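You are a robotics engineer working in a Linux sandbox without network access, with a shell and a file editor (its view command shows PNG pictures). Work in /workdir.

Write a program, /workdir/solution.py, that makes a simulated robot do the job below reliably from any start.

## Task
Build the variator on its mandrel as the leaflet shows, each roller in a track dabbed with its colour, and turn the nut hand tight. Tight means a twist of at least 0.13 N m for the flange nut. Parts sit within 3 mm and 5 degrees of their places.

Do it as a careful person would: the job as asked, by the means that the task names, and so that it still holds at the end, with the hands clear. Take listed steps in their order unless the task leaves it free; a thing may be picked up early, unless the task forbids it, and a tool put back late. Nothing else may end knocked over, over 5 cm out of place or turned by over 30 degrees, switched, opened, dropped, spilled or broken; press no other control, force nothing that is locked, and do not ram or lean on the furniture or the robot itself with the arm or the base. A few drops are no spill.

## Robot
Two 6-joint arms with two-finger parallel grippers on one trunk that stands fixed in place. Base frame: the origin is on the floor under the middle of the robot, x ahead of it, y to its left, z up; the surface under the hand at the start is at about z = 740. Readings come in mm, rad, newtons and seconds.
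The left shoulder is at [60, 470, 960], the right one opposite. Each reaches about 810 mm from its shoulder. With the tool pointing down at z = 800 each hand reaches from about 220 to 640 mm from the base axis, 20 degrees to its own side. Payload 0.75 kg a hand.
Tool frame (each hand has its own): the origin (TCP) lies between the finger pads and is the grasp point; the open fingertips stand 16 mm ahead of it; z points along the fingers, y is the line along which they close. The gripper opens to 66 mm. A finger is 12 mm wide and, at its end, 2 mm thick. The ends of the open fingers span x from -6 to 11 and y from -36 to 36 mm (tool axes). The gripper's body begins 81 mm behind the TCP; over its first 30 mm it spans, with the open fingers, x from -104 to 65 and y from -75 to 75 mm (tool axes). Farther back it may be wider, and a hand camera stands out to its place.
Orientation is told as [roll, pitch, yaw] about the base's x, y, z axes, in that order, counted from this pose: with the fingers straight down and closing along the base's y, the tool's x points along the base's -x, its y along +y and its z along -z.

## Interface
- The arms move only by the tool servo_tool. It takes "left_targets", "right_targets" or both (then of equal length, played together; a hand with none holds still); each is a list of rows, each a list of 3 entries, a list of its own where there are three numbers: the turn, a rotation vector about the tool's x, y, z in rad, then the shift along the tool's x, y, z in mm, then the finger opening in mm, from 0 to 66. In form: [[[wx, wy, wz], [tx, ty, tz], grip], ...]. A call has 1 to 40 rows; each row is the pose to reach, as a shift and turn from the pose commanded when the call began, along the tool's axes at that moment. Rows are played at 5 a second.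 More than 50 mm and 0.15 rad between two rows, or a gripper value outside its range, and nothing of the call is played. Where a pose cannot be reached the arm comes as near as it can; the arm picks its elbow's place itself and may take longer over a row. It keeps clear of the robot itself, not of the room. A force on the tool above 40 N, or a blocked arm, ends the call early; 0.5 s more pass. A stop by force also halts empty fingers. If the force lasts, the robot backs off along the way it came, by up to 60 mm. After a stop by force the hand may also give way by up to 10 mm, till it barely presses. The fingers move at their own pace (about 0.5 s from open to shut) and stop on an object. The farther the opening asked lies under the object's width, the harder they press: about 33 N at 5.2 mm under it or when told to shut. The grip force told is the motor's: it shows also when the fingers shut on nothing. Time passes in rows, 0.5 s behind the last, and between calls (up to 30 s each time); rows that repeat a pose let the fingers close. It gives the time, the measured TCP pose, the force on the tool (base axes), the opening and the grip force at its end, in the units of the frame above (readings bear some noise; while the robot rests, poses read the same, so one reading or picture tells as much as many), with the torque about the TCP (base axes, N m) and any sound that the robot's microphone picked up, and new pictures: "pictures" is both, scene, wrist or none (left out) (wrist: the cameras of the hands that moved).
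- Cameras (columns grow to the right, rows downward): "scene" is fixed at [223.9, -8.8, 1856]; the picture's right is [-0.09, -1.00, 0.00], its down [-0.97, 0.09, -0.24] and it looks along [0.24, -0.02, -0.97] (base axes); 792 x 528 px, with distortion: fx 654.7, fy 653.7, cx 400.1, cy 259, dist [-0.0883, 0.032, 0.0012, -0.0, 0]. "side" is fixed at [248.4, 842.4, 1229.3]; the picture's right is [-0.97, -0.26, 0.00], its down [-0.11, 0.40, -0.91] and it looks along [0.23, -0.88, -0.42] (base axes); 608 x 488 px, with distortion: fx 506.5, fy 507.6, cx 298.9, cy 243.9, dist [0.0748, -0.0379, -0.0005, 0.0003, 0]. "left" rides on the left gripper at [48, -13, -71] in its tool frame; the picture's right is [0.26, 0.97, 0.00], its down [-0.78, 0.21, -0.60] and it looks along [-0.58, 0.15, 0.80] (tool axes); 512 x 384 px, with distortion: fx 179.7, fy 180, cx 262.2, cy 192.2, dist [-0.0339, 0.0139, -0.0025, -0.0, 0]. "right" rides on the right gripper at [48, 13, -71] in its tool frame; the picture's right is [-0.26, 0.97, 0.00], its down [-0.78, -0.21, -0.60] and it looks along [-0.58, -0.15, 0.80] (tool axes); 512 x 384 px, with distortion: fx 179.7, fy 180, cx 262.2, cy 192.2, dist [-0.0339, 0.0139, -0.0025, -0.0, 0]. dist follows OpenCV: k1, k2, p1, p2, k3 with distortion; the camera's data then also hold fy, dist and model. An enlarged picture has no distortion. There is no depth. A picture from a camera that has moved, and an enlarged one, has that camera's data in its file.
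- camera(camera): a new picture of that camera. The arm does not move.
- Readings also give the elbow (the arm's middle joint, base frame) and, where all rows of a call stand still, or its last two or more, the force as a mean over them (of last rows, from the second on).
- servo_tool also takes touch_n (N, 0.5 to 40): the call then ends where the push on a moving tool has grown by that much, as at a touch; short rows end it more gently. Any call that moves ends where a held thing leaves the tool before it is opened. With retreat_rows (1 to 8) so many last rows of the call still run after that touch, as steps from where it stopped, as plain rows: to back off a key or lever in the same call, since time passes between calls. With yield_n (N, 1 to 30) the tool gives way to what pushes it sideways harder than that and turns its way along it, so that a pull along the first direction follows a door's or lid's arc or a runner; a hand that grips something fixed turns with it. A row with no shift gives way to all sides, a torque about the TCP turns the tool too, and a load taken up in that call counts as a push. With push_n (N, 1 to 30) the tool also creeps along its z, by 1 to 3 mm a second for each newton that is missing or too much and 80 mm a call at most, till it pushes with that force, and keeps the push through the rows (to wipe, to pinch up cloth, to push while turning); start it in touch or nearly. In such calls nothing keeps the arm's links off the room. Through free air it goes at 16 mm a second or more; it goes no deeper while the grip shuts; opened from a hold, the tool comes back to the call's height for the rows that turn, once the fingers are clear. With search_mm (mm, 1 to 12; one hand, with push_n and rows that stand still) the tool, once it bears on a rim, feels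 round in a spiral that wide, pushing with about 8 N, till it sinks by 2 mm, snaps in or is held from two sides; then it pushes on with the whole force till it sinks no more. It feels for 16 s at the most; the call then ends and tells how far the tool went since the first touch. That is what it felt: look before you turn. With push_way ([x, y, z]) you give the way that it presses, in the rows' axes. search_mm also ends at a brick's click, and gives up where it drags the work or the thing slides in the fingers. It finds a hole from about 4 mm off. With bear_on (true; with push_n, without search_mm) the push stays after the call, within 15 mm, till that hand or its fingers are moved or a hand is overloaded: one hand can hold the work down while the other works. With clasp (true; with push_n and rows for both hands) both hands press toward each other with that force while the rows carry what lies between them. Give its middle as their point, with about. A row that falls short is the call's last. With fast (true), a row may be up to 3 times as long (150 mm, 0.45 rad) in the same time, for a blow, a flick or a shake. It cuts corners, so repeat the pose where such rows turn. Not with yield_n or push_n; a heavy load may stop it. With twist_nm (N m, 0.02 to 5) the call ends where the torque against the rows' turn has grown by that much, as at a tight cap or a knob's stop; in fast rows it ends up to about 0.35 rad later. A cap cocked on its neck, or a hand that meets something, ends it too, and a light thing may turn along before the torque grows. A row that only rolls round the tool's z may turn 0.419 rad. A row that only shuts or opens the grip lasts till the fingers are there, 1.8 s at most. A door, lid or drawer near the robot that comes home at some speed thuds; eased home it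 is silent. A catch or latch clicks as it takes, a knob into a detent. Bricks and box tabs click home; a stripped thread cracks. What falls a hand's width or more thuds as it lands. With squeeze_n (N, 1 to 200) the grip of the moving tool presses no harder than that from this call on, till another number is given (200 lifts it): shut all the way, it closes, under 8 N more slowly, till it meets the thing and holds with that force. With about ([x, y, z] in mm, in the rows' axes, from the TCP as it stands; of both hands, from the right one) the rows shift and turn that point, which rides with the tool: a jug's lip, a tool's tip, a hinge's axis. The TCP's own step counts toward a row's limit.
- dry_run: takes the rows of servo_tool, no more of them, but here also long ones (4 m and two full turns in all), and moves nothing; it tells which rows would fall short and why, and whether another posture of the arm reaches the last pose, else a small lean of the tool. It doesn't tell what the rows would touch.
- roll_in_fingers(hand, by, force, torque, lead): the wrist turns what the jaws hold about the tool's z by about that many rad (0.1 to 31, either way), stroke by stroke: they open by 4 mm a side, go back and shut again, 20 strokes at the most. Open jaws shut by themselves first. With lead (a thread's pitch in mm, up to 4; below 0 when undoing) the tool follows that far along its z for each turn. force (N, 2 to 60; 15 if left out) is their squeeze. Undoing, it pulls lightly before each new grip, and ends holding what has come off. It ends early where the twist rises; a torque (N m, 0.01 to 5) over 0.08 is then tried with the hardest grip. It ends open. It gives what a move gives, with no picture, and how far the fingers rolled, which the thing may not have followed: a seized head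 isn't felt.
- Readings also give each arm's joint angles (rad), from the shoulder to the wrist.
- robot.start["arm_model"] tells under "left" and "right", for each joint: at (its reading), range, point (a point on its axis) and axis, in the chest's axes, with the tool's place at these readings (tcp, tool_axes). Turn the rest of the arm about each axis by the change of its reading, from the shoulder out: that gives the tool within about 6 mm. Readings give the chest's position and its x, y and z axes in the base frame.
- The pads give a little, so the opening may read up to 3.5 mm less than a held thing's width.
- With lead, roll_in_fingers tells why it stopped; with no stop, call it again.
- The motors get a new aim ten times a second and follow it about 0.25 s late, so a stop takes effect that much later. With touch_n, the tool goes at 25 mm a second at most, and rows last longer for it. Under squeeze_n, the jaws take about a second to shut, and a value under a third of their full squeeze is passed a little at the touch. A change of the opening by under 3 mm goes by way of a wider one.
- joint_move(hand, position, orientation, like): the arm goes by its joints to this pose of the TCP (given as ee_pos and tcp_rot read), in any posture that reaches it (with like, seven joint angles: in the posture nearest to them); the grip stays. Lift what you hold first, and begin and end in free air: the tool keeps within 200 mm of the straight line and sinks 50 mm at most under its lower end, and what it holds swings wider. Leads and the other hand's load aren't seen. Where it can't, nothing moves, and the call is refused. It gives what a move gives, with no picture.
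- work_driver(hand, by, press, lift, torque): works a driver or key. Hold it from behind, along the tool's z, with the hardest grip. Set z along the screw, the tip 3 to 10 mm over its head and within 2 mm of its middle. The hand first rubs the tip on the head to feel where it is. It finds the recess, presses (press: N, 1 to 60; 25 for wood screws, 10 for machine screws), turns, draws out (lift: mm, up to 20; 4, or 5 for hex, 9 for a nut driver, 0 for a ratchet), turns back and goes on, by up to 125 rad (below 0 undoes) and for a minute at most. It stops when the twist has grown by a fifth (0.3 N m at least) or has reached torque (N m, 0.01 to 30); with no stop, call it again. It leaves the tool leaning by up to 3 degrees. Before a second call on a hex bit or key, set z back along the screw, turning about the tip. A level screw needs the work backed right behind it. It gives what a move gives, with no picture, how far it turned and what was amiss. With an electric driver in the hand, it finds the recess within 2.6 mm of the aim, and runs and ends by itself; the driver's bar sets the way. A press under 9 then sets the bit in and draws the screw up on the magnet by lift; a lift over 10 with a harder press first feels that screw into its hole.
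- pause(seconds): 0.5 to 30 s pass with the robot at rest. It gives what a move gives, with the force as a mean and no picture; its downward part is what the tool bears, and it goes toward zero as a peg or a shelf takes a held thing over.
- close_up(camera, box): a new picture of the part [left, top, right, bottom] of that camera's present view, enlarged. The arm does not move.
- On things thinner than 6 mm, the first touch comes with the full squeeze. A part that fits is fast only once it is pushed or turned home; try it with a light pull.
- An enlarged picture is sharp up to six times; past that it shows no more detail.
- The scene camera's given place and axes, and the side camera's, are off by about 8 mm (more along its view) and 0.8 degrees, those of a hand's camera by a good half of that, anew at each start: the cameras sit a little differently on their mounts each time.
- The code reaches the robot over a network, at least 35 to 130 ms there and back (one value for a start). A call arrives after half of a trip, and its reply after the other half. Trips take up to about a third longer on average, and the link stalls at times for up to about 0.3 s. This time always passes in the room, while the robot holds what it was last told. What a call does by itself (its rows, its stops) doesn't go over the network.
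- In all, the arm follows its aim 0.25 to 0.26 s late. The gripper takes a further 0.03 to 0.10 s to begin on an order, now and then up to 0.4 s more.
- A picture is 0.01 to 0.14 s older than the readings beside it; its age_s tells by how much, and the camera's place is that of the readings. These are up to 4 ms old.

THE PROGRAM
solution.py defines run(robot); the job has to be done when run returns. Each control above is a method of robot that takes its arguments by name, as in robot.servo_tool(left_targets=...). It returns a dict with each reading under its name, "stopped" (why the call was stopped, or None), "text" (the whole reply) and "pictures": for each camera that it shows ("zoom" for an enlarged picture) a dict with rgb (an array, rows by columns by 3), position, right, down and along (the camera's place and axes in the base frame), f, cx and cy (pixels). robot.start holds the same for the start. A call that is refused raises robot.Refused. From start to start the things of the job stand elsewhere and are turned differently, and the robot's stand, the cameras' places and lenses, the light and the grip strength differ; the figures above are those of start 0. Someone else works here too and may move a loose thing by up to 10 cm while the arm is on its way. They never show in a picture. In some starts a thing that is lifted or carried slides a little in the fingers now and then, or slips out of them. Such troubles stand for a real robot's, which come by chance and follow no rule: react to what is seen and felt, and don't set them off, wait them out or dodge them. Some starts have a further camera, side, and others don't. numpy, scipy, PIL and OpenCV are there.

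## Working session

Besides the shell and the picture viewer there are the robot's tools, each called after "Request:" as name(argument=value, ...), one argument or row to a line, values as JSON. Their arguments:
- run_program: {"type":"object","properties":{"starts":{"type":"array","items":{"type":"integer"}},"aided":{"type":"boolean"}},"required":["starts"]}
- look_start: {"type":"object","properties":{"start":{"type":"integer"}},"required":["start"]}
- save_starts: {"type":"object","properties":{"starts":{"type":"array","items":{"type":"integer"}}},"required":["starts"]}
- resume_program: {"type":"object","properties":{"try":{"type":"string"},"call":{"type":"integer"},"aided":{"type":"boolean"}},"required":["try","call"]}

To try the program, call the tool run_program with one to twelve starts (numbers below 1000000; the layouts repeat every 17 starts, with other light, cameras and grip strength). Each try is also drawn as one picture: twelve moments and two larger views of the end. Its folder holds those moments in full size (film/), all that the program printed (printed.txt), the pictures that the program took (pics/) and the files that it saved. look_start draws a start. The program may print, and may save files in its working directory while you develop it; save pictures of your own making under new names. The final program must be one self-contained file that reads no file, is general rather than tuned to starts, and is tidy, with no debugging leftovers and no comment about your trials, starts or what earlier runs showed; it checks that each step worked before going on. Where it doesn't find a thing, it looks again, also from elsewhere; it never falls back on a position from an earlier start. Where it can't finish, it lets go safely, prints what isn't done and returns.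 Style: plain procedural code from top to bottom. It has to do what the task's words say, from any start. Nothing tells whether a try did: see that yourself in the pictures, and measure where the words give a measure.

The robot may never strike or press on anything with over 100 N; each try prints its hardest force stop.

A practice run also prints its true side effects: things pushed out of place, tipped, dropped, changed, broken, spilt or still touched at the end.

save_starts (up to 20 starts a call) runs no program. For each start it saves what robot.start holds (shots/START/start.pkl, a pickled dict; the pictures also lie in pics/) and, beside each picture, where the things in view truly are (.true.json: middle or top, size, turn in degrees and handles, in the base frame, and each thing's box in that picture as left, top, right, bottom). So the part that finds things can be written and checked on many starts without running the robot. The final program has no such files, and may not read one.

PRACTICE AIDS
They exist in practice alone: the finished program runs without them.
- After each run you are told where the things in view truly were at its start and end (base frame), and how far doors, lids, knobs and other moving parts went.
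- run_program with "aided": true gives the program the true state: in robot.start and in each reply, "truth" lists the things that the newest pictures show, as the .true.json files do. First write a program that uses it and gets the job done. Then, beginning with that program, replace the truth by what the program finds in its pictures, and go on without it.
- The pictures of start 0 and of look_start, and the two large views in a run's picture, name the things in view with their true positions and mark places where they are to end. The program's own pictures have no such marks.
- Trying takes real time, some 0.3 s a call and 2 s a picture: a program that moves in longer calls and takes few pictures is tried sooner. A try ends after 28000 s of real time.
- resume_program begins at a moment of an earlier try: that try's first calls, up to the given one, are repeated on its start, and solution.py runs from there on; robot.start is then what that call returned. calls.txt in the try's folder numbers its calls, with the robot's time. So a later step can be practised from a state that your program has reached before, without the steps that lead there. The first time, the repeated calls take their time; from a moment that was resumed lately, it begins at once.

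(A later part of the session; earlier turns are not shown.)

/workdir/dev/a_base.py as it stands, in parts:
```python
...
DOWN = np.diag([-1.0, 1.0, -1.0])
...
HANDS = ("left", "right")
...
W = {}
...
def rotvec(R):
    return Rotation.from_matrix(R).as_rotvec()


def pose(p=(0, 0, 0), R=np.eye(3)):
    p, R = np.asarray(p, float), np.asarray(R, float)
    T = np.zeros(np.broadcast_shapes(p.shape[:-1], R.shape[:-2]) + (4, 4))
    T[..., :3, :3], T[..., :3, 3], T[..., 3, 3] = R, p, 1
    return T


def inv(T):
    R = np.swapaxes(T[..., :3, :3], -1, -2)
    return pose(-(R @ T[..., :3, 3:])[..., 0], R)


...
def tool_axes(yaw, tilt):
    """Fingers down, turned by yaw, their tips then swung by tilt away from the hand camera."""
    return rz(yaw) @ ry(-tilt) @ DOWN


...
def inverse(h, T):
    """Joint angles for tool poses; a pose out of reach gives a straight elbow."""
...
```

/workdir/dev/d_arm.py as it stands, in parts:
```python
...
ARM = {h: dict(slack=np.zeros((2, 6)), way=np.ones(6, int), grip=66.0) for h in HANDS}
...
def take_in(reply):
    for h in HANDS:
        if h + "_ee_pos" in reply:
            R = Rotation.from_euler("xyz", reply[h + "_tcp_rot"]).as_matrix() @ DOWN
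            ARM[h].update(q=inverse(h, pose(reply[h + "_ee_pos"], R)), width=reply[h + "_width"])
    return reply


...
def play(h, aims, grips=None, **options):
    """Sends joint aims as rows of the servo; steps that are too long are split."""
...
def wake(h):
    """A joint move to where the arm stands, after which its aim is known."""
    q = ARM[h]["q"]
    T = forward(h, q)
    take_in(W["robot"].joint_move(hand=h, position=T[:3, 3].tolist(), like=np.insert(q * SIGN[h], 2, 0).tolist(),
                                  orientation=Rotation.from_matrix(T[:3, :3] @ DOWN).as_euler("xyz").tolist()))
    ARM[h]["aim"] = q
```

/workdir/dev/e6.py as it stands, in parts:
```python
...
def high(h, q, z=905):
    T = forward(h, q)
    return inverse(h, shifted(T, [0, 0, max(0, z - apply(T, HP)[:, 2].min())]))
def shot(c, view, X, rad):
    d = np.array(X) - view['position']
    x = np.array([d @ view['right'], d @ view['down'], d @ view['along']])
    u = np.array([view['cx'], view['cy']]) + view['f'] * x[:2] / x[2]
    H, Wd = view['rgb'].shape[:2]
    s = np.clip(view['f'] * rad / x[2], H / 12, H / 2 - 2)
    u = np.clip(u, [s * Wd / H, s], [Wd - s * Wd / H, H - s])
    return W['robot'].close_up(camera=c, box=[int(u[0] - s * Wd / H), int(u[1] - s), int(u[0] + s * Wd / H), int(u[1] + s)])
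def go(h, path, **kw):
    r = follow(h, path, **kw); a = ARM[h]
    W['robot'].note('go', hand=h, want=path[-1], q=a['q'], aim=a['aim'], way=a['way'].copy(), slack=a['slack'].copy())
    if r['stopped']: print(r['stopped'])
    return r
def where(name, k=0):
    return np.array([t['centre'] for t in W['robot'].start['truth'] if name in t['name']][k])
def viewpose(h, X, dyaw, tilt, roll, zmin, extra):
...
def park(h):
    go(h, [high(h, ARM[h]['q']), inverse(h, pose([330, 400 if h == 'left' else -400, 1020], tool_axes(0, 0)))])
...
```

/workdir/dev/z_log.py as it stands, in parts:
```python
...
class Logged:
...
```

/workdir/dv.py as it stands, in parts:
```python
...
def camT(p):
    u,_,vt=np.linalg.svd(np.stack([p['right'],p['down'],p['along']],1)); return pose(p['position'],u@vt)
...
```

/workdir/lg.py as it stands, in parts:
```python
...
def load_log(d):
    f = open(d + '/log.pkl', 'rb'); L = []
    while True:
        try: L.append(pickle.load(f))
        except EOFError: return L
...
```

View /workdir/pics/m.png

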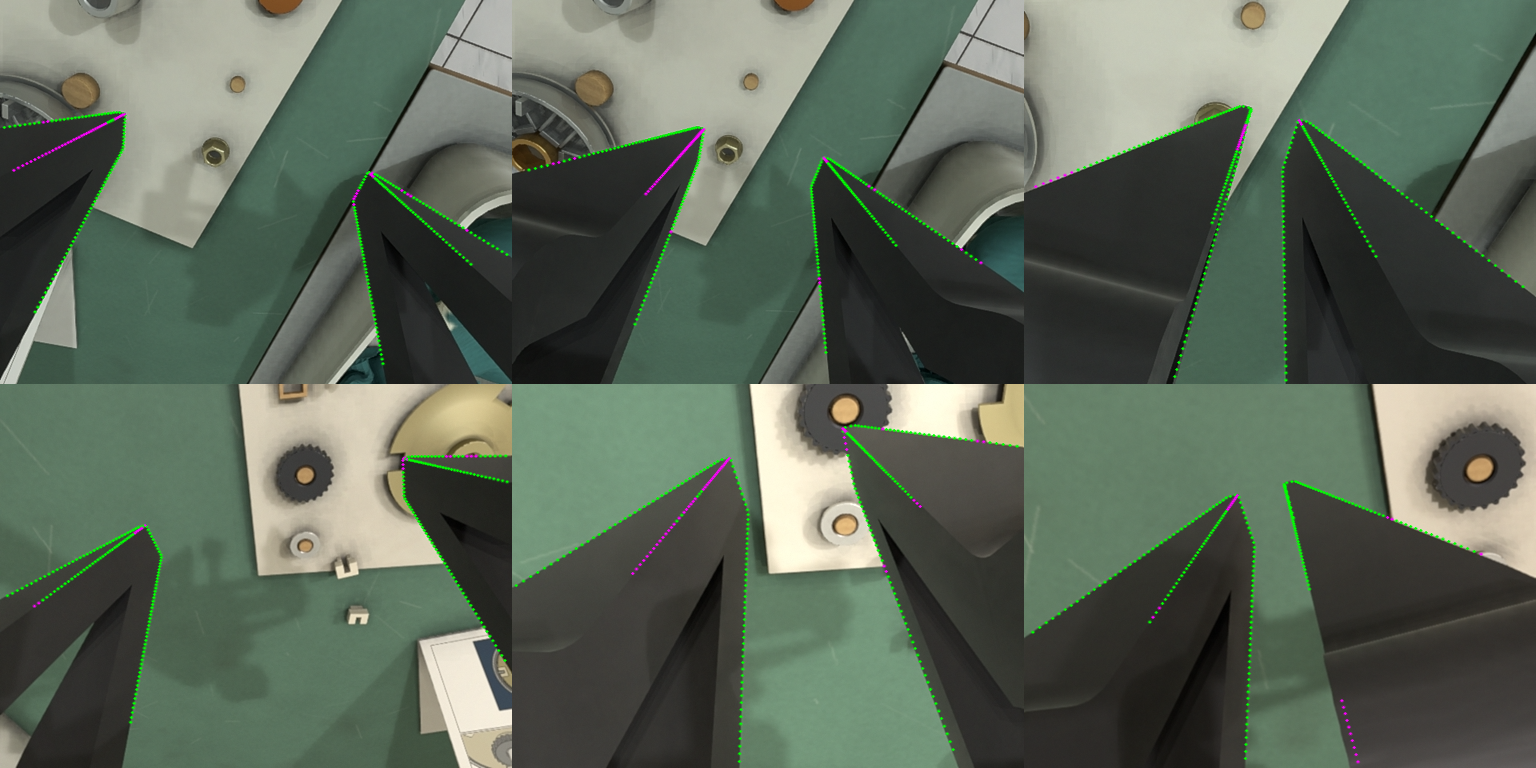

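```bash
cd /workdir
cat > t2.py <<'E'
from dv import *
for r in ('010_start13','010_start7'):
    L=load_log('runs/'+r)
    for h in HANDS:
        M=np.array([inv(pose(d[h+'_ee_pos'],Rotation.from_euler('xyz',d[h+'_tcp_rot']).as_matrix()@DOWN))@camT(d['pictures'][h]) for d in L if d['tag']=='servo_tool' and h in d['pictures']])
        print(h,len(M),M[:,:3,3].mean(0),M[:,:3,3].std(0),rotvec(M[:,:3,:3]).mean(0)*1000,rotvec(M[:,:3,:3]).std(0)*1000)
        print(M[:8,:3,3].T)
d=[d for d in L if d['tag']=='servo_tool' and d['pictures']][3]; print(d['text'][:1500])
E
python3 t2.py
cat > dev/e9.py <<'E'
SURVEY = dict(left=((350, 380, 0, -5), (380, 190, -20, -10), (490, 420, 10, -5), (510, 160, -40, 5)),
              right=((360, -290, 10, -10), (340, -100, 0, -10), (520, -350, 20, -5), (520, -110, 50, 15)))
def run(robot):
    W['robot'] = robot = Logged(robot)
    take_in(robot.start)
    rng = np.random.default_rng(1)
    for h in HANDS: wake(h); park(h)
    for h in HANDS:
        for k, (x, y, a, b) in enumerate(SURVEY[h]):
            robot.label = 'survey ' + h
            r = go(h, [inverse(h, pose([x, y, 1000], tool_axes(np.radians(a), np.radians(b))))], pictures='wrist')
            for box in ([85, 0, 285, 150], [240, 0, 440, 150], [85, 115, 285, 265], [240, 115, 440, 265]):
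                robot.close_up(camera=h, box=box)
            if k == 1:
                robot.label = 'fingers ' + h
                for g in (14, 40, 66):
                    r = play(h, [ARM[h]['aim']] * 4, [g] * 4)
                    robot.close_up(camera=h, box=[152, 130, 372, 295])
        X = where('mandrel'); k = 0
        for _ in range(600):
            q = viewpose(h, X, (-70, 70, 0, 0, 30)[k] + rng.uniform(-25, 25) * (1 + _ / 100), rng.uniform(-10, 45), rng.uniform(-12, 12), 850, rng.uniform(10, 40 + _ / 3))
            if q is None: continue
            robot.label = 'mandrel ' + h
            r = go(h, [high(h, ARM[h]['q']), high(h, q), q], pictures='wrist')
            shot(h, r['pictures'][h], X, 100)
            k += 1
            if k == 4: break
        park(h)
E
(cat dev/a_base.py dev/d_arm.py dev/z_log.py; sed '/^def run/,$d' dev/e6.py; cat dev/e9.py) > solution.py; python3 -c "import solution"
```

```text
left 53 [ 47.76 -12.69 -71.06] [0.22 0.35 0.18] [-543.81 -419.19 1263.78] [1.08 0.8  0.63]
[[ 47.74  47.59  47.73  47.64  47.8   47.86  47.7   47.87]
 [-13.   -13.05 -12.8  -12.81 -12.8  -12.84 -13.12 -12.07]
 [-71.   -71.   -71.2  -71.07 -71.1  -71.17 -71.31 -71.13]]
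right 53 [ 47.86  12.72 -71.22] [0.21 0.25 0.19] [-447.65 -582.58 1758.84] [1.01 1.2  0.67]
[[ 47.78  47.84  47.84  47.7   47.7   47.9   47.76  47.92]
 [ 12.8   12.98  12.98  12.98  12.98  12.69  12.69  12.38]
 [-71.28 -70.95 -70.95 -70.95 -71.05 -71.55 -71.55 -71.16]]
left 53 [ 48.25 -12.74 -71.15] [0.2  0.31 0.16] [-544.06 -417.01 1263.1 ] [1.22 0.91 0.67]
[[ 48.29  48.14  48.19  48.09  48.09  48.09  48.09  48.23]
 [-12.41 -12.6  -12.39 -12.39 -12.49 -12.39 -12.39 -12.37]
 [-71.2  -71.26 -71.05 -71.05 -71.05 -71.05 -71.05 -71.17]]
right 53 [ 48.09  12.82 -71.28] [0.23 0.2  0.14] [-449.65 -581.21 1758.36] [1.09 1.18 0.9 ]
[[ 48.34  48.49  48.46  48.39  48.29  48.37  48.27  48.25]
 [ 12.94  12.4   12.7   12.83  13.03  12.92  13.02  12.79]
 [-71.28 -71.51 -71.2  -71.16 -71.16 -71.19 -71.28 -71.27]]
time_s: 15.8
left_ee_pos: [419.0, 328.3, 948.7]
left_tcp_rot: [-0.004, 0.002, 0.004]
left_ft_force: [-6.4, 0.5, -1.7]
left_mean force: [-5.71, 2.22, -1.17]
left_wrist_torque: [0.0, -0.09, 0.0]
left_width: 18.1
left_grasp_force: 0.0
left_joint angles: [0.374, 0.148, 0.0, 1.759, 0.005, 1.234, 0.375]
left_elbow: [155.8, 433.9, 1248.4]
right_ee_pos: [329.6, -399.9, 1020.6]
right_tcp_rot: [0.002, 0.0, 0.002]
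right_ft_force: [5.7, 1.0, 1.1]
right_mean force: [5.05, 2.18, 1.39]
right_wrist_torque: [-0.02, 0.03, -0.06]
right_width: 66.0
right_grasp_force: 0.1
right_joint angles: [0.253, -0.255, 0.0, 1.977, 0.002, 1.421, 0.251]
right_elbow: [41.3, -474.2, 1264.9]
left joints allow a turn about the tool's z of: [3.316, -2.618]
chest position: [0.0, 0.2, 960.1]
chest axes: [[1.0, 0.0, 0.0], [0.0, 1.0, 0.0], [0.0, 0.0, 1.0]]
```

Request:
run_program(
  starts=[17,18,19,20,21,22,23,24,25],
  aided=true,
)

```text
start 17: the program ran to its end; ended at 77 s after 74 calls; force stops 0; side effects: none; picture: runs/013_start17/film.png
truly, at the start (base frame, mm): variator mandrel middle [533.0, 18.0, 809.0], turned -151.0 degrees; copper shim middle [374.0, 309.0, 758.0], turned -86.0 degrees; pulley boss middle [537.0, 346.0, 772.0], turned 48.0 degrees; red restrictor ring middle [384.0, 170.0, 759.0], turned -86.0 degrees; sliding pulley face middle [593.0, 228.0, 771.0], turned -95.0 degrees; yellow roller middle [383.0, -160.0, 758.0], turned -180.0 degrees; blue roller middle [428.0, -160.0, 758.0], turned -180.0 degrees; yellow roller middle [383.0, -208.0, 758.0], turned -180.0 degrees; blue roller middle [428.0, -208.0, 758.0], turned -180.0 degrees; yellow roller middle [383.0, -256.0, 758.0], turned -180.0 degrees; blue roller middle [428.0, -256.0, 758.0], turned -180.0 degrees; ramp plate middle [366.0, -383.0, 754.0], turned 72.0 degrees; nylon slider middle [600.0, -388.0, 747.0], turned 100.0 degrees; nylon slider middle [311.0, -89.0, 747.0], turned 126.0 degrees; nylon slider middle [563.0, -363.0, 747.0], turned -116.0 degrees; starter gear middle [533.0, -298.0, 758.0], turned -90.0 degrees
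truly, at the end (base frame, mm): variator mandrel middle [533.0, 18.0, 809.0], turned -151.0 degrees; copper shim middle [374.0, 309.0, 758.0], turned -86.0 degrees; pulley boss middle [537.0, 346.0, 772.0], turned 48.0 degrees; red restrictor ring middle [384.0, 170.0, 759.0], turned -86.0 degrees; sliding pulley face middle [593.0, 228.0, 771.0], turned -95.0 degrees; yellow roller middle [383.0, -160.0, 758.0], turned -180.0 degrees; blue roller middle [428.0, -160.0, 758.0], turned -180.0 degrees; yellow roller middle [383.0, -208.0, 758.0], turned -180.0 degrees; blue roller middle [428.0, -208.0, 758.0], turned -180.0 degrees; yellow roller middle [383.0, -256.0, 758.0], turned -180.0 degrees; blue roller middle [428.0, -256.0, 758.0], turned -180.0 degrees; ramp plate middle [366.0, -383.0, 754.0], turned 72.0 degrees; nylon slider middle [600.0, -388.0, 747.0], turned 100.0 degrees; nylon slider middle [311.0, -89.0, 747.0], turned 126.0 degrees; nylon slider middle [563.0, -363.0, 747.0], turned -116.0 degrees; starter gear middle [533.0, -298.0, 758.0], turned -90.0 degrees

start 18: the program ran to its end; ended at 74 s after 74 calls; force stops 0; side effects: none; picture: runs/013_start18/film.png
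truly, at the start (base frame, mm): variator mandrel middle [652.0, 136.0, 809.0], turned 91.0 degrees; copper shim middle [431.0, 468.0, 758.0], turned -89.0 degrees; pulley boss middle [527.0, 197.0, 763.0], turned -114.0 degrees; red restrictor ring middle [435.0, 328.0, 759.0], turned -89.0 degrees; sliding pulley face middle [480.0, 68.0, 762.0], turned 163.0 degrees; yellow roller middle [448.0, -83.0, 758.0], turned -177.0 degrees; blue roller middle [493.0, -81.0, 758.0], turned -177.0 degrees; yellow roller middle [450.0, -131.0, 758.0], turned -177.0 degrees; blue roller middle [495.0, -129.0, 758.0], turned -177.0 degrees; yellow roller middle [452.0, -179.0, 758.0], turned -177.0 degrees; blue roller middle [497.0, -177.0, 758.0], turned -177.0 degrees; ramp plate middle [641.0, -33.0, 758.0], turned 38.0 degrees; nylon slider middle [397.0, -133.0, 746.0], turned 34.0 degrees; nylon slider middle [727.0, -201.0, 747.0], turned 53.0 degrees; nylon slider middle [386.0, -93.0, 746.0], turned -172.0 degrees; starter gear middle [603.0, -215.0, 758.0], turned -87.0 degrees
truly, at the end (base frame, mm): variator mandrel middle [652.0, 136.0, 809.0], turned 91.0 degrees; copper shim middle [431.0, 468.0, 758.0], turned -89.0 degrees; pulley boss middle [527.0, 197.0, 763.0], turned -114.0 degrees; red restrictor ring middle [435.0, 328.0, 759.0], turned -89.0 degrees; sliding pulley face middle [480.0, 68.0, 762.0], turned 163.0 degrees; yellow roller middle [448.0, -83.0, 758.0], turned -177.0 degrees; blue roller middle [493.0, -81.0, 758.0], turned -177.0 degrees; yellow roller middle [450.0, -131.0, 758.0], turned -177.0 degrees; blue roller middle [495.0, -129.0, 758.0], turned -177.0 degrees; yellow roller middle [452.0, -179.0, 758.0], turned -177.0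 degrees; blue roller middle [497.0, -177.0, 758.0], turned -177.0 degrees; ramp plate middle [641.0, -33.0, 758.0], turned 38.0 degrees; nylon slider middle [397.0, -133.0, 746.0], turned 34.0 degrees; nylon slider middle [727.0, -201.0, 747.0], turned 53.0 degrees; nylon slider middle [386.0, -93.0, 746.0], turned -172.0 degrees; starter gear middle [603.0, -215.0, 758.0], turned -87.0 degrees

start 19: the program ran to its end; ended at 75 s after 74 calls; force stops 0; side effects: none; picture: runs/013_start19/film.png
truly, at the start (base frame, mm): variator mandrel middle [430.0, 78.0, 809.0], turned -97.0 degrees; copper shim middle [266.0, 398.0, 758.0], turned -89.0 degrees; pulley boss middle [267.0, 125.0, 763.0], turned 73.0 degrees; red restrictor ring middle [269.0, 258.0, 759.0], turned -89.0 degrees; sliding pulley face middle [480.0, 325.0, 771.0], turned 170.0 degrees; yellow roller middle [285.0, -113.0, 758.0], turned -176.0 degrees; blue roller middle [330.0, -109.0, 758.0], turned -176.0 degrees; yellow roller middle [289.0, -161.0, 758.0], turned -176.0 degrees; blue roller middle [334.0, -157.0, 758.0], turned -176.0 degrees; yellow roller middle [293.0, -208.0, 758.0], turned -176.0 degrees; blue roller middle [337.0, -205.0, 758.0], turned -176.0 degrees; ramp plate middle [434.0, -129.0, 764.0], turned -86.0 degrees; nylon slider middle [266.0, -337.0, 747.0], turned 61.0 degrees; nylon slider middle [569.0, -120.0, 747.0], turned -69.0 degrees; nylon slider middle [583.0, -271.0, 747.0], turned 87.0 degrees; starter gear middle [445.0, -239.0, 758.0], turned -86.0 degrees
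truly, at the end (base frame, mm): variator mandrel middle [430.0, 78.0, 809.0], turned -97.0 degrees; copper shim middle [266.0, 398.0, 758.0], turned -89.0 degrees; pulley boss middle [267.0, 125.0, 763.0], turned 73.0 degrees; red restrictor ring middle [269.0, 258.0, 759.0], turned -89.0 degrees; sliding pulley face middle [480.0, 325.0, 771.0], turned 170.0 degrees; yellow roller middle [285.0, -113.0, 758.0], turned -176.0 degrees; blue roller middle [330.0, -109.0, 758.0], turned -176.0 degrees; yellow roller middle [289.0, -161.0, 758.0], turned -176.0 degrees; blue roller middle [334.0, -157.0, 758.0], turned -176.0 degrees; yellow roller middle [293.0, -208.0, 758.0], turned -176.0 degrees; blue roller middle [337.0, -205.0, 758.0], turned -176.0 degrees; ramp plate middle [434.0, -129.0, 764.0], turned -86.0 degrees; nylon slider middle [266.0, -337.0, 747.0], turned 61.0 degrees; nylon slider middle [569.0, -120.0, 747.0], turned -69.0 degrees; nylon slider middle [583.0, -271.0, 747.0], turned 87.0 degrees; starter gear middle [445.0, -239.0, 758.0], turned -86.0 degrees

start 20: the program ran to its end; ended at 80 s after 74 calls; force stops 0; side effects: none; picture: runs/013_start20/film.png
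truly, at the start (base frame, mm): variator mandrel middle [376.0, 126.0, 809.0], turned -177.0 degrees; copper shim middle [370.0, 460.0, 758.0], turned -98.0 degrees; pulley boss middle [422.0, 319.0, 772.0], turned -45.0 degrees; red restrictor ring middle [351.0, 321.0, 759.0], turned -98.0 degrees; sliding pulley face middle [526.0, 409.0, 771.0], turned 167.0 degrees; yellow roller middle [339.0, -77.0, 758.0], turned 4.0 degrees; blue roller middle [383.0, -74.0, 758.0], turned 4.0 degrees; yellow roller middle [342.0, -125.0, 758.0], turned 4.0 degrees; blue roller middle [387.0, -122.0, 758.0], turned 4.0 degrees; yellow roller middle [345.0, -173.0, 758.0], turned 4.0 degrees; blue roller middle [390.0, -170.0, 758.0], turned 4.0 degrees; ramp plate middle [612.0, -226.0, 755.0], turned 89.0 degrees; nylon slider middle [267.0, -74.0, 747.0], turned 152.0 degrees; nylon slider middle [459.0, 13.0, 747.0], turned 78.0 degrees; nylon slider middle [442.0, -38.0, 756.0], turned 13.0 degrees; starter gear middle [499.0, -204.0, 758.0], turned -86.0 degrees
truly, at the end (base frame, mm): variator mandrel middle [376.0, 126.0, 809.0], turned -177.0 degrees; copper shim middle [370.0, 460.0, 758.0], turned -98.0 degrees; pulley boss middle [422.0, 319.0, 772.0], turned -45.0 degrees; red restrictor ring middle [351.0, 321.0, 759.0], turned -98.0 degrees; sliding pulley face middle [526.0, 409.0, 771.0], turned 167.0 degrees; yellow roller middle [339.0, -77.0, 758.0], turned 4.0 degrees; blue roller middle [383.0, -74.0, 758.0], turned 4.0 degrees; yellow roller middle [342.0, -125.0, 758.0], turned 4.0 degrees; blue roller middle [387.0, -122.0, 758.0], turned 4.0 degrees; yellow roller middle [345.0, -173.0, 758.0], turned 4.0 degrees; blue roller middle [390.0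, -170.0, 758.0], turned 4.0 degrees; ramp plate middle [612.0, -226.0, 755.0], turned 89.0 degrees; nylon slider middle [267.0, -74.0, 747.0], turned 152.0 degrees; nylon slider middle [459.0, 13.0, 747.0], turned 78.0 degrees; nylon slider middle [442.0, -38.0, 756.0], turned 13.0 degrees; starter gear middle [499.0, -204.0, 758.0], turned -86.0 degrees

start 21: the program ran to its end; ended at 77 s after 74 calls; force stops 0; side effects: none; picture: runs/013_start21/film.png
truly, at the start (base frame, mm): variator mandrel middle [529.0, 77.0, 809.0], turned -177.0 degrees; copper shim middle [435.0, 386.0, 758.0], turned -97.0 degrees; pulley boss middle [475.0, -26.0, 763.0], turned 99.0 degrees; red restrictor ring middle [417.0, 248.0, 759.0], turned -97.0 degrees; sliding pulley face middle [541.0, 361.0, 772.0], turned -119.0 degrees; yellow roller middle [379.0, -126.0, 758.0], turned 175.0 degrees; blue roller middle [424.0, -131.0, 758.0], turned 175.0 degrees; yellow roller middle [374.0, -174.0, 758.0], turned 175.0 degrees; blue roller middle [419.0, -178.0, 758.0], turned 175.0 degrees; yellow roller middle [370.0, -222.0, 758.0], turned 175.0 degrees; blue roller middle [414.0, -226.0, 758.0], turned 175.0 degrees; ramp plate middle [605.0, -108.0, 756.0], turned 96.0 degrees; nylon slider middle [602.0, -249.0, 756.0], turned -78.0 degrees; nylon slider middle [363.0, -51.0, 747.0], turned -5.0 degrees; nylon slider middle [695.0, -230.0, 747.0], turned -29.0 degrees; starter gear middle [514.0, -278.0, 758.0], turned -95.0 degrees
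truly, at the end (base frame, mm): variator mandrel middle [529.0, 77.0, 809.0], turned -177.0 degrees; copper shim middle [435.0, 386.0, 758.0], turned -97.0 degrees; pulley boss middle [475.0, -26.0, 763.0], turned 99.0 degrees; red restrictor ring middle [417.0, 248.0, 759.0], turned -97.0 degrees; sliding pulley face middle [541.0, 361.0, 772.0], turned -119.0 degrees; yellow roller middle [379.0, -126.0, 758.0], turned 175.0 degrees; blue roller middle [424.0, -131.0, 758.0], turned 175.0 degrees; yellow roller middle [374.0, -174.0, 758.0], turned 175.0 degrees; blue roller middle [419.0, -178.0, 758.0], turned 175.0 degrees; yellow roller middle [370.0, -222.0, 758.0], turned 175.0 degrees; blue roller middle [414.0, -226.0, 758.0], turned 175.0 degrees; ramp plate middle [605.0, -108.0, 756.0], turned 96.0 degrees; nylon slider middle [602.0, -249.0, 756.0], turned -78.0 degrees; nylon slider middle [363.0, -51.0, 747.0], turned -5.0 degrees; nylon slider middle [695.0, -230.0, 747.0], turned -29.0 degrees; starter gear middle [514.0, -278.0, 758.0], turned -95.0 degrees

start 22: the program ran to its end; ended at 73 s after 74 calls; force stops 0; side effects: none; picture: runs/013_start22/film.png
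truly, at the start (base frame, mm): variator mandrel middle [500.0, 47.0, 809.0], turned -81.0 degrees; copper shim middle [344.0, 369.0, 758.0], turned -89.0 degrees; pulley boss middle [464.0, 394.0, 772.0], turned -9.0 degrees; red restrictor ring middle [346.0, 229.0, 759.0], turned -89.0 degrees; sliding pulley face middle [533.0, 223.0, 771.0], turned 16.0 degrees; yellow roller middle [324.0, -129.0, 758.0], turned 180.0 degrees; blue roller middle [369.0, -129.0, 758.0], turned 180.0 degrees; yellow roller middle [323.0, -177.0, 758.0], turned 180.0 degrees; blue roller middle [368.0, -177.0, 758.0], turned 180.0 degrees; yellow roller middle [323.0, -225.0, 758.0], turned 180.0 degrees; blue roller middle [368.0, -225.0, 758.0], turned 180.0 degrees; ramp plate middle [308.0, 99.0, 749.0], turned 161.0 degrees; nylon slider middle [617.0, -272.0, 747.0], turned -82.0 degrees; nylon slider middle [410.0, -121.0, 756.0], turned -32.0 degrees; nylon slider middle [328.0, -94.0, 756.0], turned 161.0 degrees; starter gear middle [472.0, -268.0, 758.0], turned -90.0 degrees
truly, at the end (base frame, mm): variator mandrel middle [500.0, 47.0, 809.0], turned -81.0 degrees; copper shim middle [344.0, 369.0, 758.0], turned -89.0 degrees; pulley boss middle [464.0, 394.0, 772.0], turned -9.0 degrees; red restrictor ring middle [346.0, 229.0, 759.0], turned -89.0 degrees; sliding pulley face middle [533.0, 223.0, 771.0], turned 16.0 degrees; yellow roller middle [324.0, -129.0, 758.0], turned 180.0 degrees; blue roller middle [369.0, -129.0, 758.0], turned 180.0 degrees; yellow roller middle [323.0, -177.0, 758.0], turned 180.0 degrees; blue roller middle [368.0, -177.0, 758.0], turned 180.0 degrees; yellow roller middle [323.0, -225.0, 758.0], turned 180.0 degrees;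 blue roller middle [368.0, -225.0, 758.0], turned 180.0 degrees; ramp plate middle [308.0, 99.0, 749.0], turned 161.0 degrees; nylon slider middle [617.0, -272.0, 747.0], turned -82.0 degrees; nylon slider middle [410.0, -121.0, 756.0], turned -32.0 degrees; nylon slider middle [328.0, -94.0, 756.0], turned 161.0 degrees; starter gear middle [472.0, -268.0, 758.0], turned -90.0 degrees

start 23: the program ran to its end; ended at 76 s after 74 calls; force stops 0; side effects: none; picture: runs/013_start23/film.png
truly, at the start (base frame, mm): variator mandrel middle [351.0, 91.0, 809.0], turned 110.0 degrees; copper shim middle [353.0, 382.0, 758.0], turned -90.0 degrees; pulley boss middle [384.0, 454.0, 763.0], turned 106.0 degrees; red restrictor ring middle [353.0, 242.0, 759.0], turned -90.0 degrees; sliding pulley face middle [553.0, 301.0, 771.0], turned 139.0 degrees; yellow roller middle [348.0, -118.0, 758.0], turned 180.0 degrees; blue roller middle [393.0, -118.0, 758.0], turned 180.0 degrees; yellow roller middle [348.0, -166.0, 758.0], turned 180.0 degrees; blue roller middle [393.0, -166.0, 758.0], turned 180.0 degrees; yellow roller middle [348.0, -214.0, 758.0], turned 180.0 degrees; blue roller middle [393.0, -214.0, 758.0], turned 180.0 degrees; ramp plate middle [621.0, -295.0, 754.0], turned 128.0 degrees; nylon slider middle [384.0, -329.0, 747.0], turned 13.0 degrees; nylon slider middle [299.0, -42.0, 747.0], turned 6.0 degrees; nylon slider middle [420.0, -67.0, 747.0], turned -95.0 degrees; starter gear middle [498.0, -256.0, 758.0], turned -90.0 degrees
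truly, at the end (base frame, mm): variator mandrel middle [351.0, 91.0, 809.0], turned 110.0 degrees; copper shim middle [353.0, 382.0, 758.0], turned -90.0 degrees; pulley boss middle [384.0, 454.0, 763.0], turned 106.0 degrees; red restrictor ring middle [353.0, 242.0, 759.0], turned -90.0 degrees; sliding pulley face middle [553.0, 301.0, 771.0], turned 139.0 degrees; yellow roller middle [348.0, -118.0, 758.0], turned 180.0 degrees; blue roller middle [393.0, -118.0, 758.0], turned 180.0 degrees; yellow roller middle [348.0, -166.0, 758.0], turned 180.0 degrees; blue roller middle [393.0, -166.0, 758.0], turned 180.0 degrees; yellow roller middle [348.0, -214.0, 758.0], turned 180.0 degrees; blue roller middle [393.0, -214.0, 758.0], turned 180.0 degrees; ramp plate middle [621.0, -295.0, 754.0], turned 128.0 degrees; nylon slider middle [384.0, -329.0, 747.0], turned 13.0 degrees; nylon slider middle [299.0, -42.0, 747.0], turned 6.0 degrees; nylon slider middle [420.0, -67.0, 747.0], turned -95.0 degrees; starter gear middle [498.0, -256.0, 758.0], turned -90.0 degrees

start 24: the program ran to its end; ended at 76 s after 74 calls; force stops 0; side effects: none; picture: runs/013_start24/film.png
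truly, at the start (base frame, mm): variator mandrel middle [505.0, 27.0, 809.0], turned -99.0 degrees; copper shim middle [353.0, 382.0, 758.0], turned -90.0 degrees; pulley boss middle [418.0, 454.0, 763.0], turned -46.0 degrees; red restrictor ring middle [353.0, 242.0, 759.0], turned -90.0 degrees; sliding pulley face middle [454.0, 187.0, 768.0], turned -98.0 degrees; yellow roller middle [332.0, -148.0, 758.0], turned -176.0 degrees; blue roller middle [377.0, -144.0, 758.0], turned -176.0 degrees; yellow roller middle [335.0, -195.0, 758.0], turned -176.0 degrees; blue roller middle [380.0, -192.0, 758.0], turned -176.0 degrees; yellow roller middle [338.0, -243.0, 758.0], turned -176.0 degrees; blue roller middle [383.0, -240.0, 758.0], turned -176.0 degrees; ramp plate middle [480.0, -165.0, 764.0], turned -86.0 degrees; nylon slider middle [649.0, -277.0, 747.0], turned 1.0 degrees; nylon slider middle [610.0, -183.0, 747.0], turned 62.0 degrees; nylon slider middle [548.0, -307.0, 756.0], turned 67.0 degrees; starter gear middle [491.0, -275.0, 758.0], turned -86.0 degrees
truly, at the end (base frame, mm): variator mandrel middle [505.0, 27.0, 809.0], turned -99.0 degrees; copper shim middle [353.0, 382.0, 758.0], turned -90.0 degrees; pulley boss middle [418.0, 454.0, 763.0], turned -46.0 degrees; red restrictor ring middle [353.0, 242.0, 759.0], turned -90.0 degrees; sliding pulley face middle [454.0, 187.0, 768.0], turned -98.0 degrees; yellow roller middle [332.0, -148.0, 758.0], turned -176.0 degrees; blue roller middle [377.0, -144.0, 758.0], turned -176.0 degrees; yellow roller middle [335.0, -195.0, 758.0], turned -176.0 degrees; blue roller middle [380.0, -192.0, 758.0], turned -176.0 degrees; yellow roller middle [338.0, -243.0, 758.0], turned -176.0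 degrees; blue roller middle [383.0, -240.0, 758.0], turned -176.0 degrees; ramp plate middle [480.0, -165.0, 764.0], turned -86.0 degrees; nylon slider middle [649.0, -277.0, 747.0], turned 1.0 degrees; nylon slider middle [610.0, -183.0, 747.0], turned 62.0 degrees; nylon slider middle [548.0, -307.0, 756.0], turned 67.0 degrees; starter gear middle [491.0, -275.0, 758.0], turned -86.0 degrees

start 25: the program ran to its end; ended at 74 s after 74 calls; force stops 0; side effects: none; picture: runs/013_start25/film.png
truly, at the start (base frame, mm): variator mandrel middle [377.0, 86.0, 809.0], turned -75.0 degrees; copper shim middle [353.0, 382.0, 758.0], turned -90.0 degrees; pulley boss middle [312.0, 464.0, 763.0], turned 138.0 degrees; red restrictor ring middle [353.0, 242.0, 759.0], turned -90.0 degrees; sliding pulley face middle [563.0, 218.0, 771.0], turned -88.0 degrees; yellow roller middle [348.0, -118.0, 758.0], turned 180.0 degrees; blue roller middle [393.0, -118.0, 758.0], turned 180.0 degrees; yellow roller middle [348.0, -166.0, 758.0], turned 180.0 degrees; blue roller middle [393.0, -166.0, 758.0], turned 180.0 degrees; yellow roller middle [348.0, -214.0, 758.0], turned 180.0 degrees; blue roller middle [393.0, -214.0, 758.0], turned 180.0 degrees; ramp plate middle [628.0, -274.0, 754.0], turned -52.0 degrees; nylon slider middle [413.0, -61.0, 747.0], turned 23.0 degrees; nylon slider middle [286.0, -219.0, 747.0], turned 94.0 degrees; nylon slider middle [476.0, -349.0, 747.0], turned 142.0 degrees; starter gear middle [498.0, -256.0, 758.0], turned -90.0 degrees
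truly, at the end (base frame, mm): variator mandrel middle [377.0, 86.0, 809.0], turned -75.0 degrees; copper shim middle [353.0, 382.0, 758.0], turned -90.0 degrees; pulley boss middle [312.0, 464.0, 763.0], turned 138.0 degrees; red restrictor ring middle [353.0, 242.0, 759.0], turned -90.0 degrees; sliding pulley face middle [563.0, 218.0, 771.0], turned -88.0 degrees; yellow roller middle [348.0, -118.0, 758.0], turned 180.0 degrees; blue roller middle [393.0, -118.0, 758.0], turned 180.0 degrees; yellow roller middle [348.0, -166.0, 758.0], turned 180.0 degrees; blue roller middle [393.0, -166.0, 758.0], turned 180.0 degrees; yellow roller middle [348.0, -214.0, 758.0], turned 180.0 degrees; blue roller middle [393.0, -214.0, 758.0], turned 180.0 degrees; ramp plate middle [628.0, -274.0, 754.0], turned -52.0 degrees; nylon slider middle [413.0, -61.0, 747.0], turned 23.0 degrees; nylon slider middle [286.0, -219.0, 747.0], turned 94.0 degrees; nylon slider middle [476.0, -349.0, 747.0], turned 142.0 degrees; starter gear middle [498.0, -256.0, 758.0], turned -90.0 degrees
```

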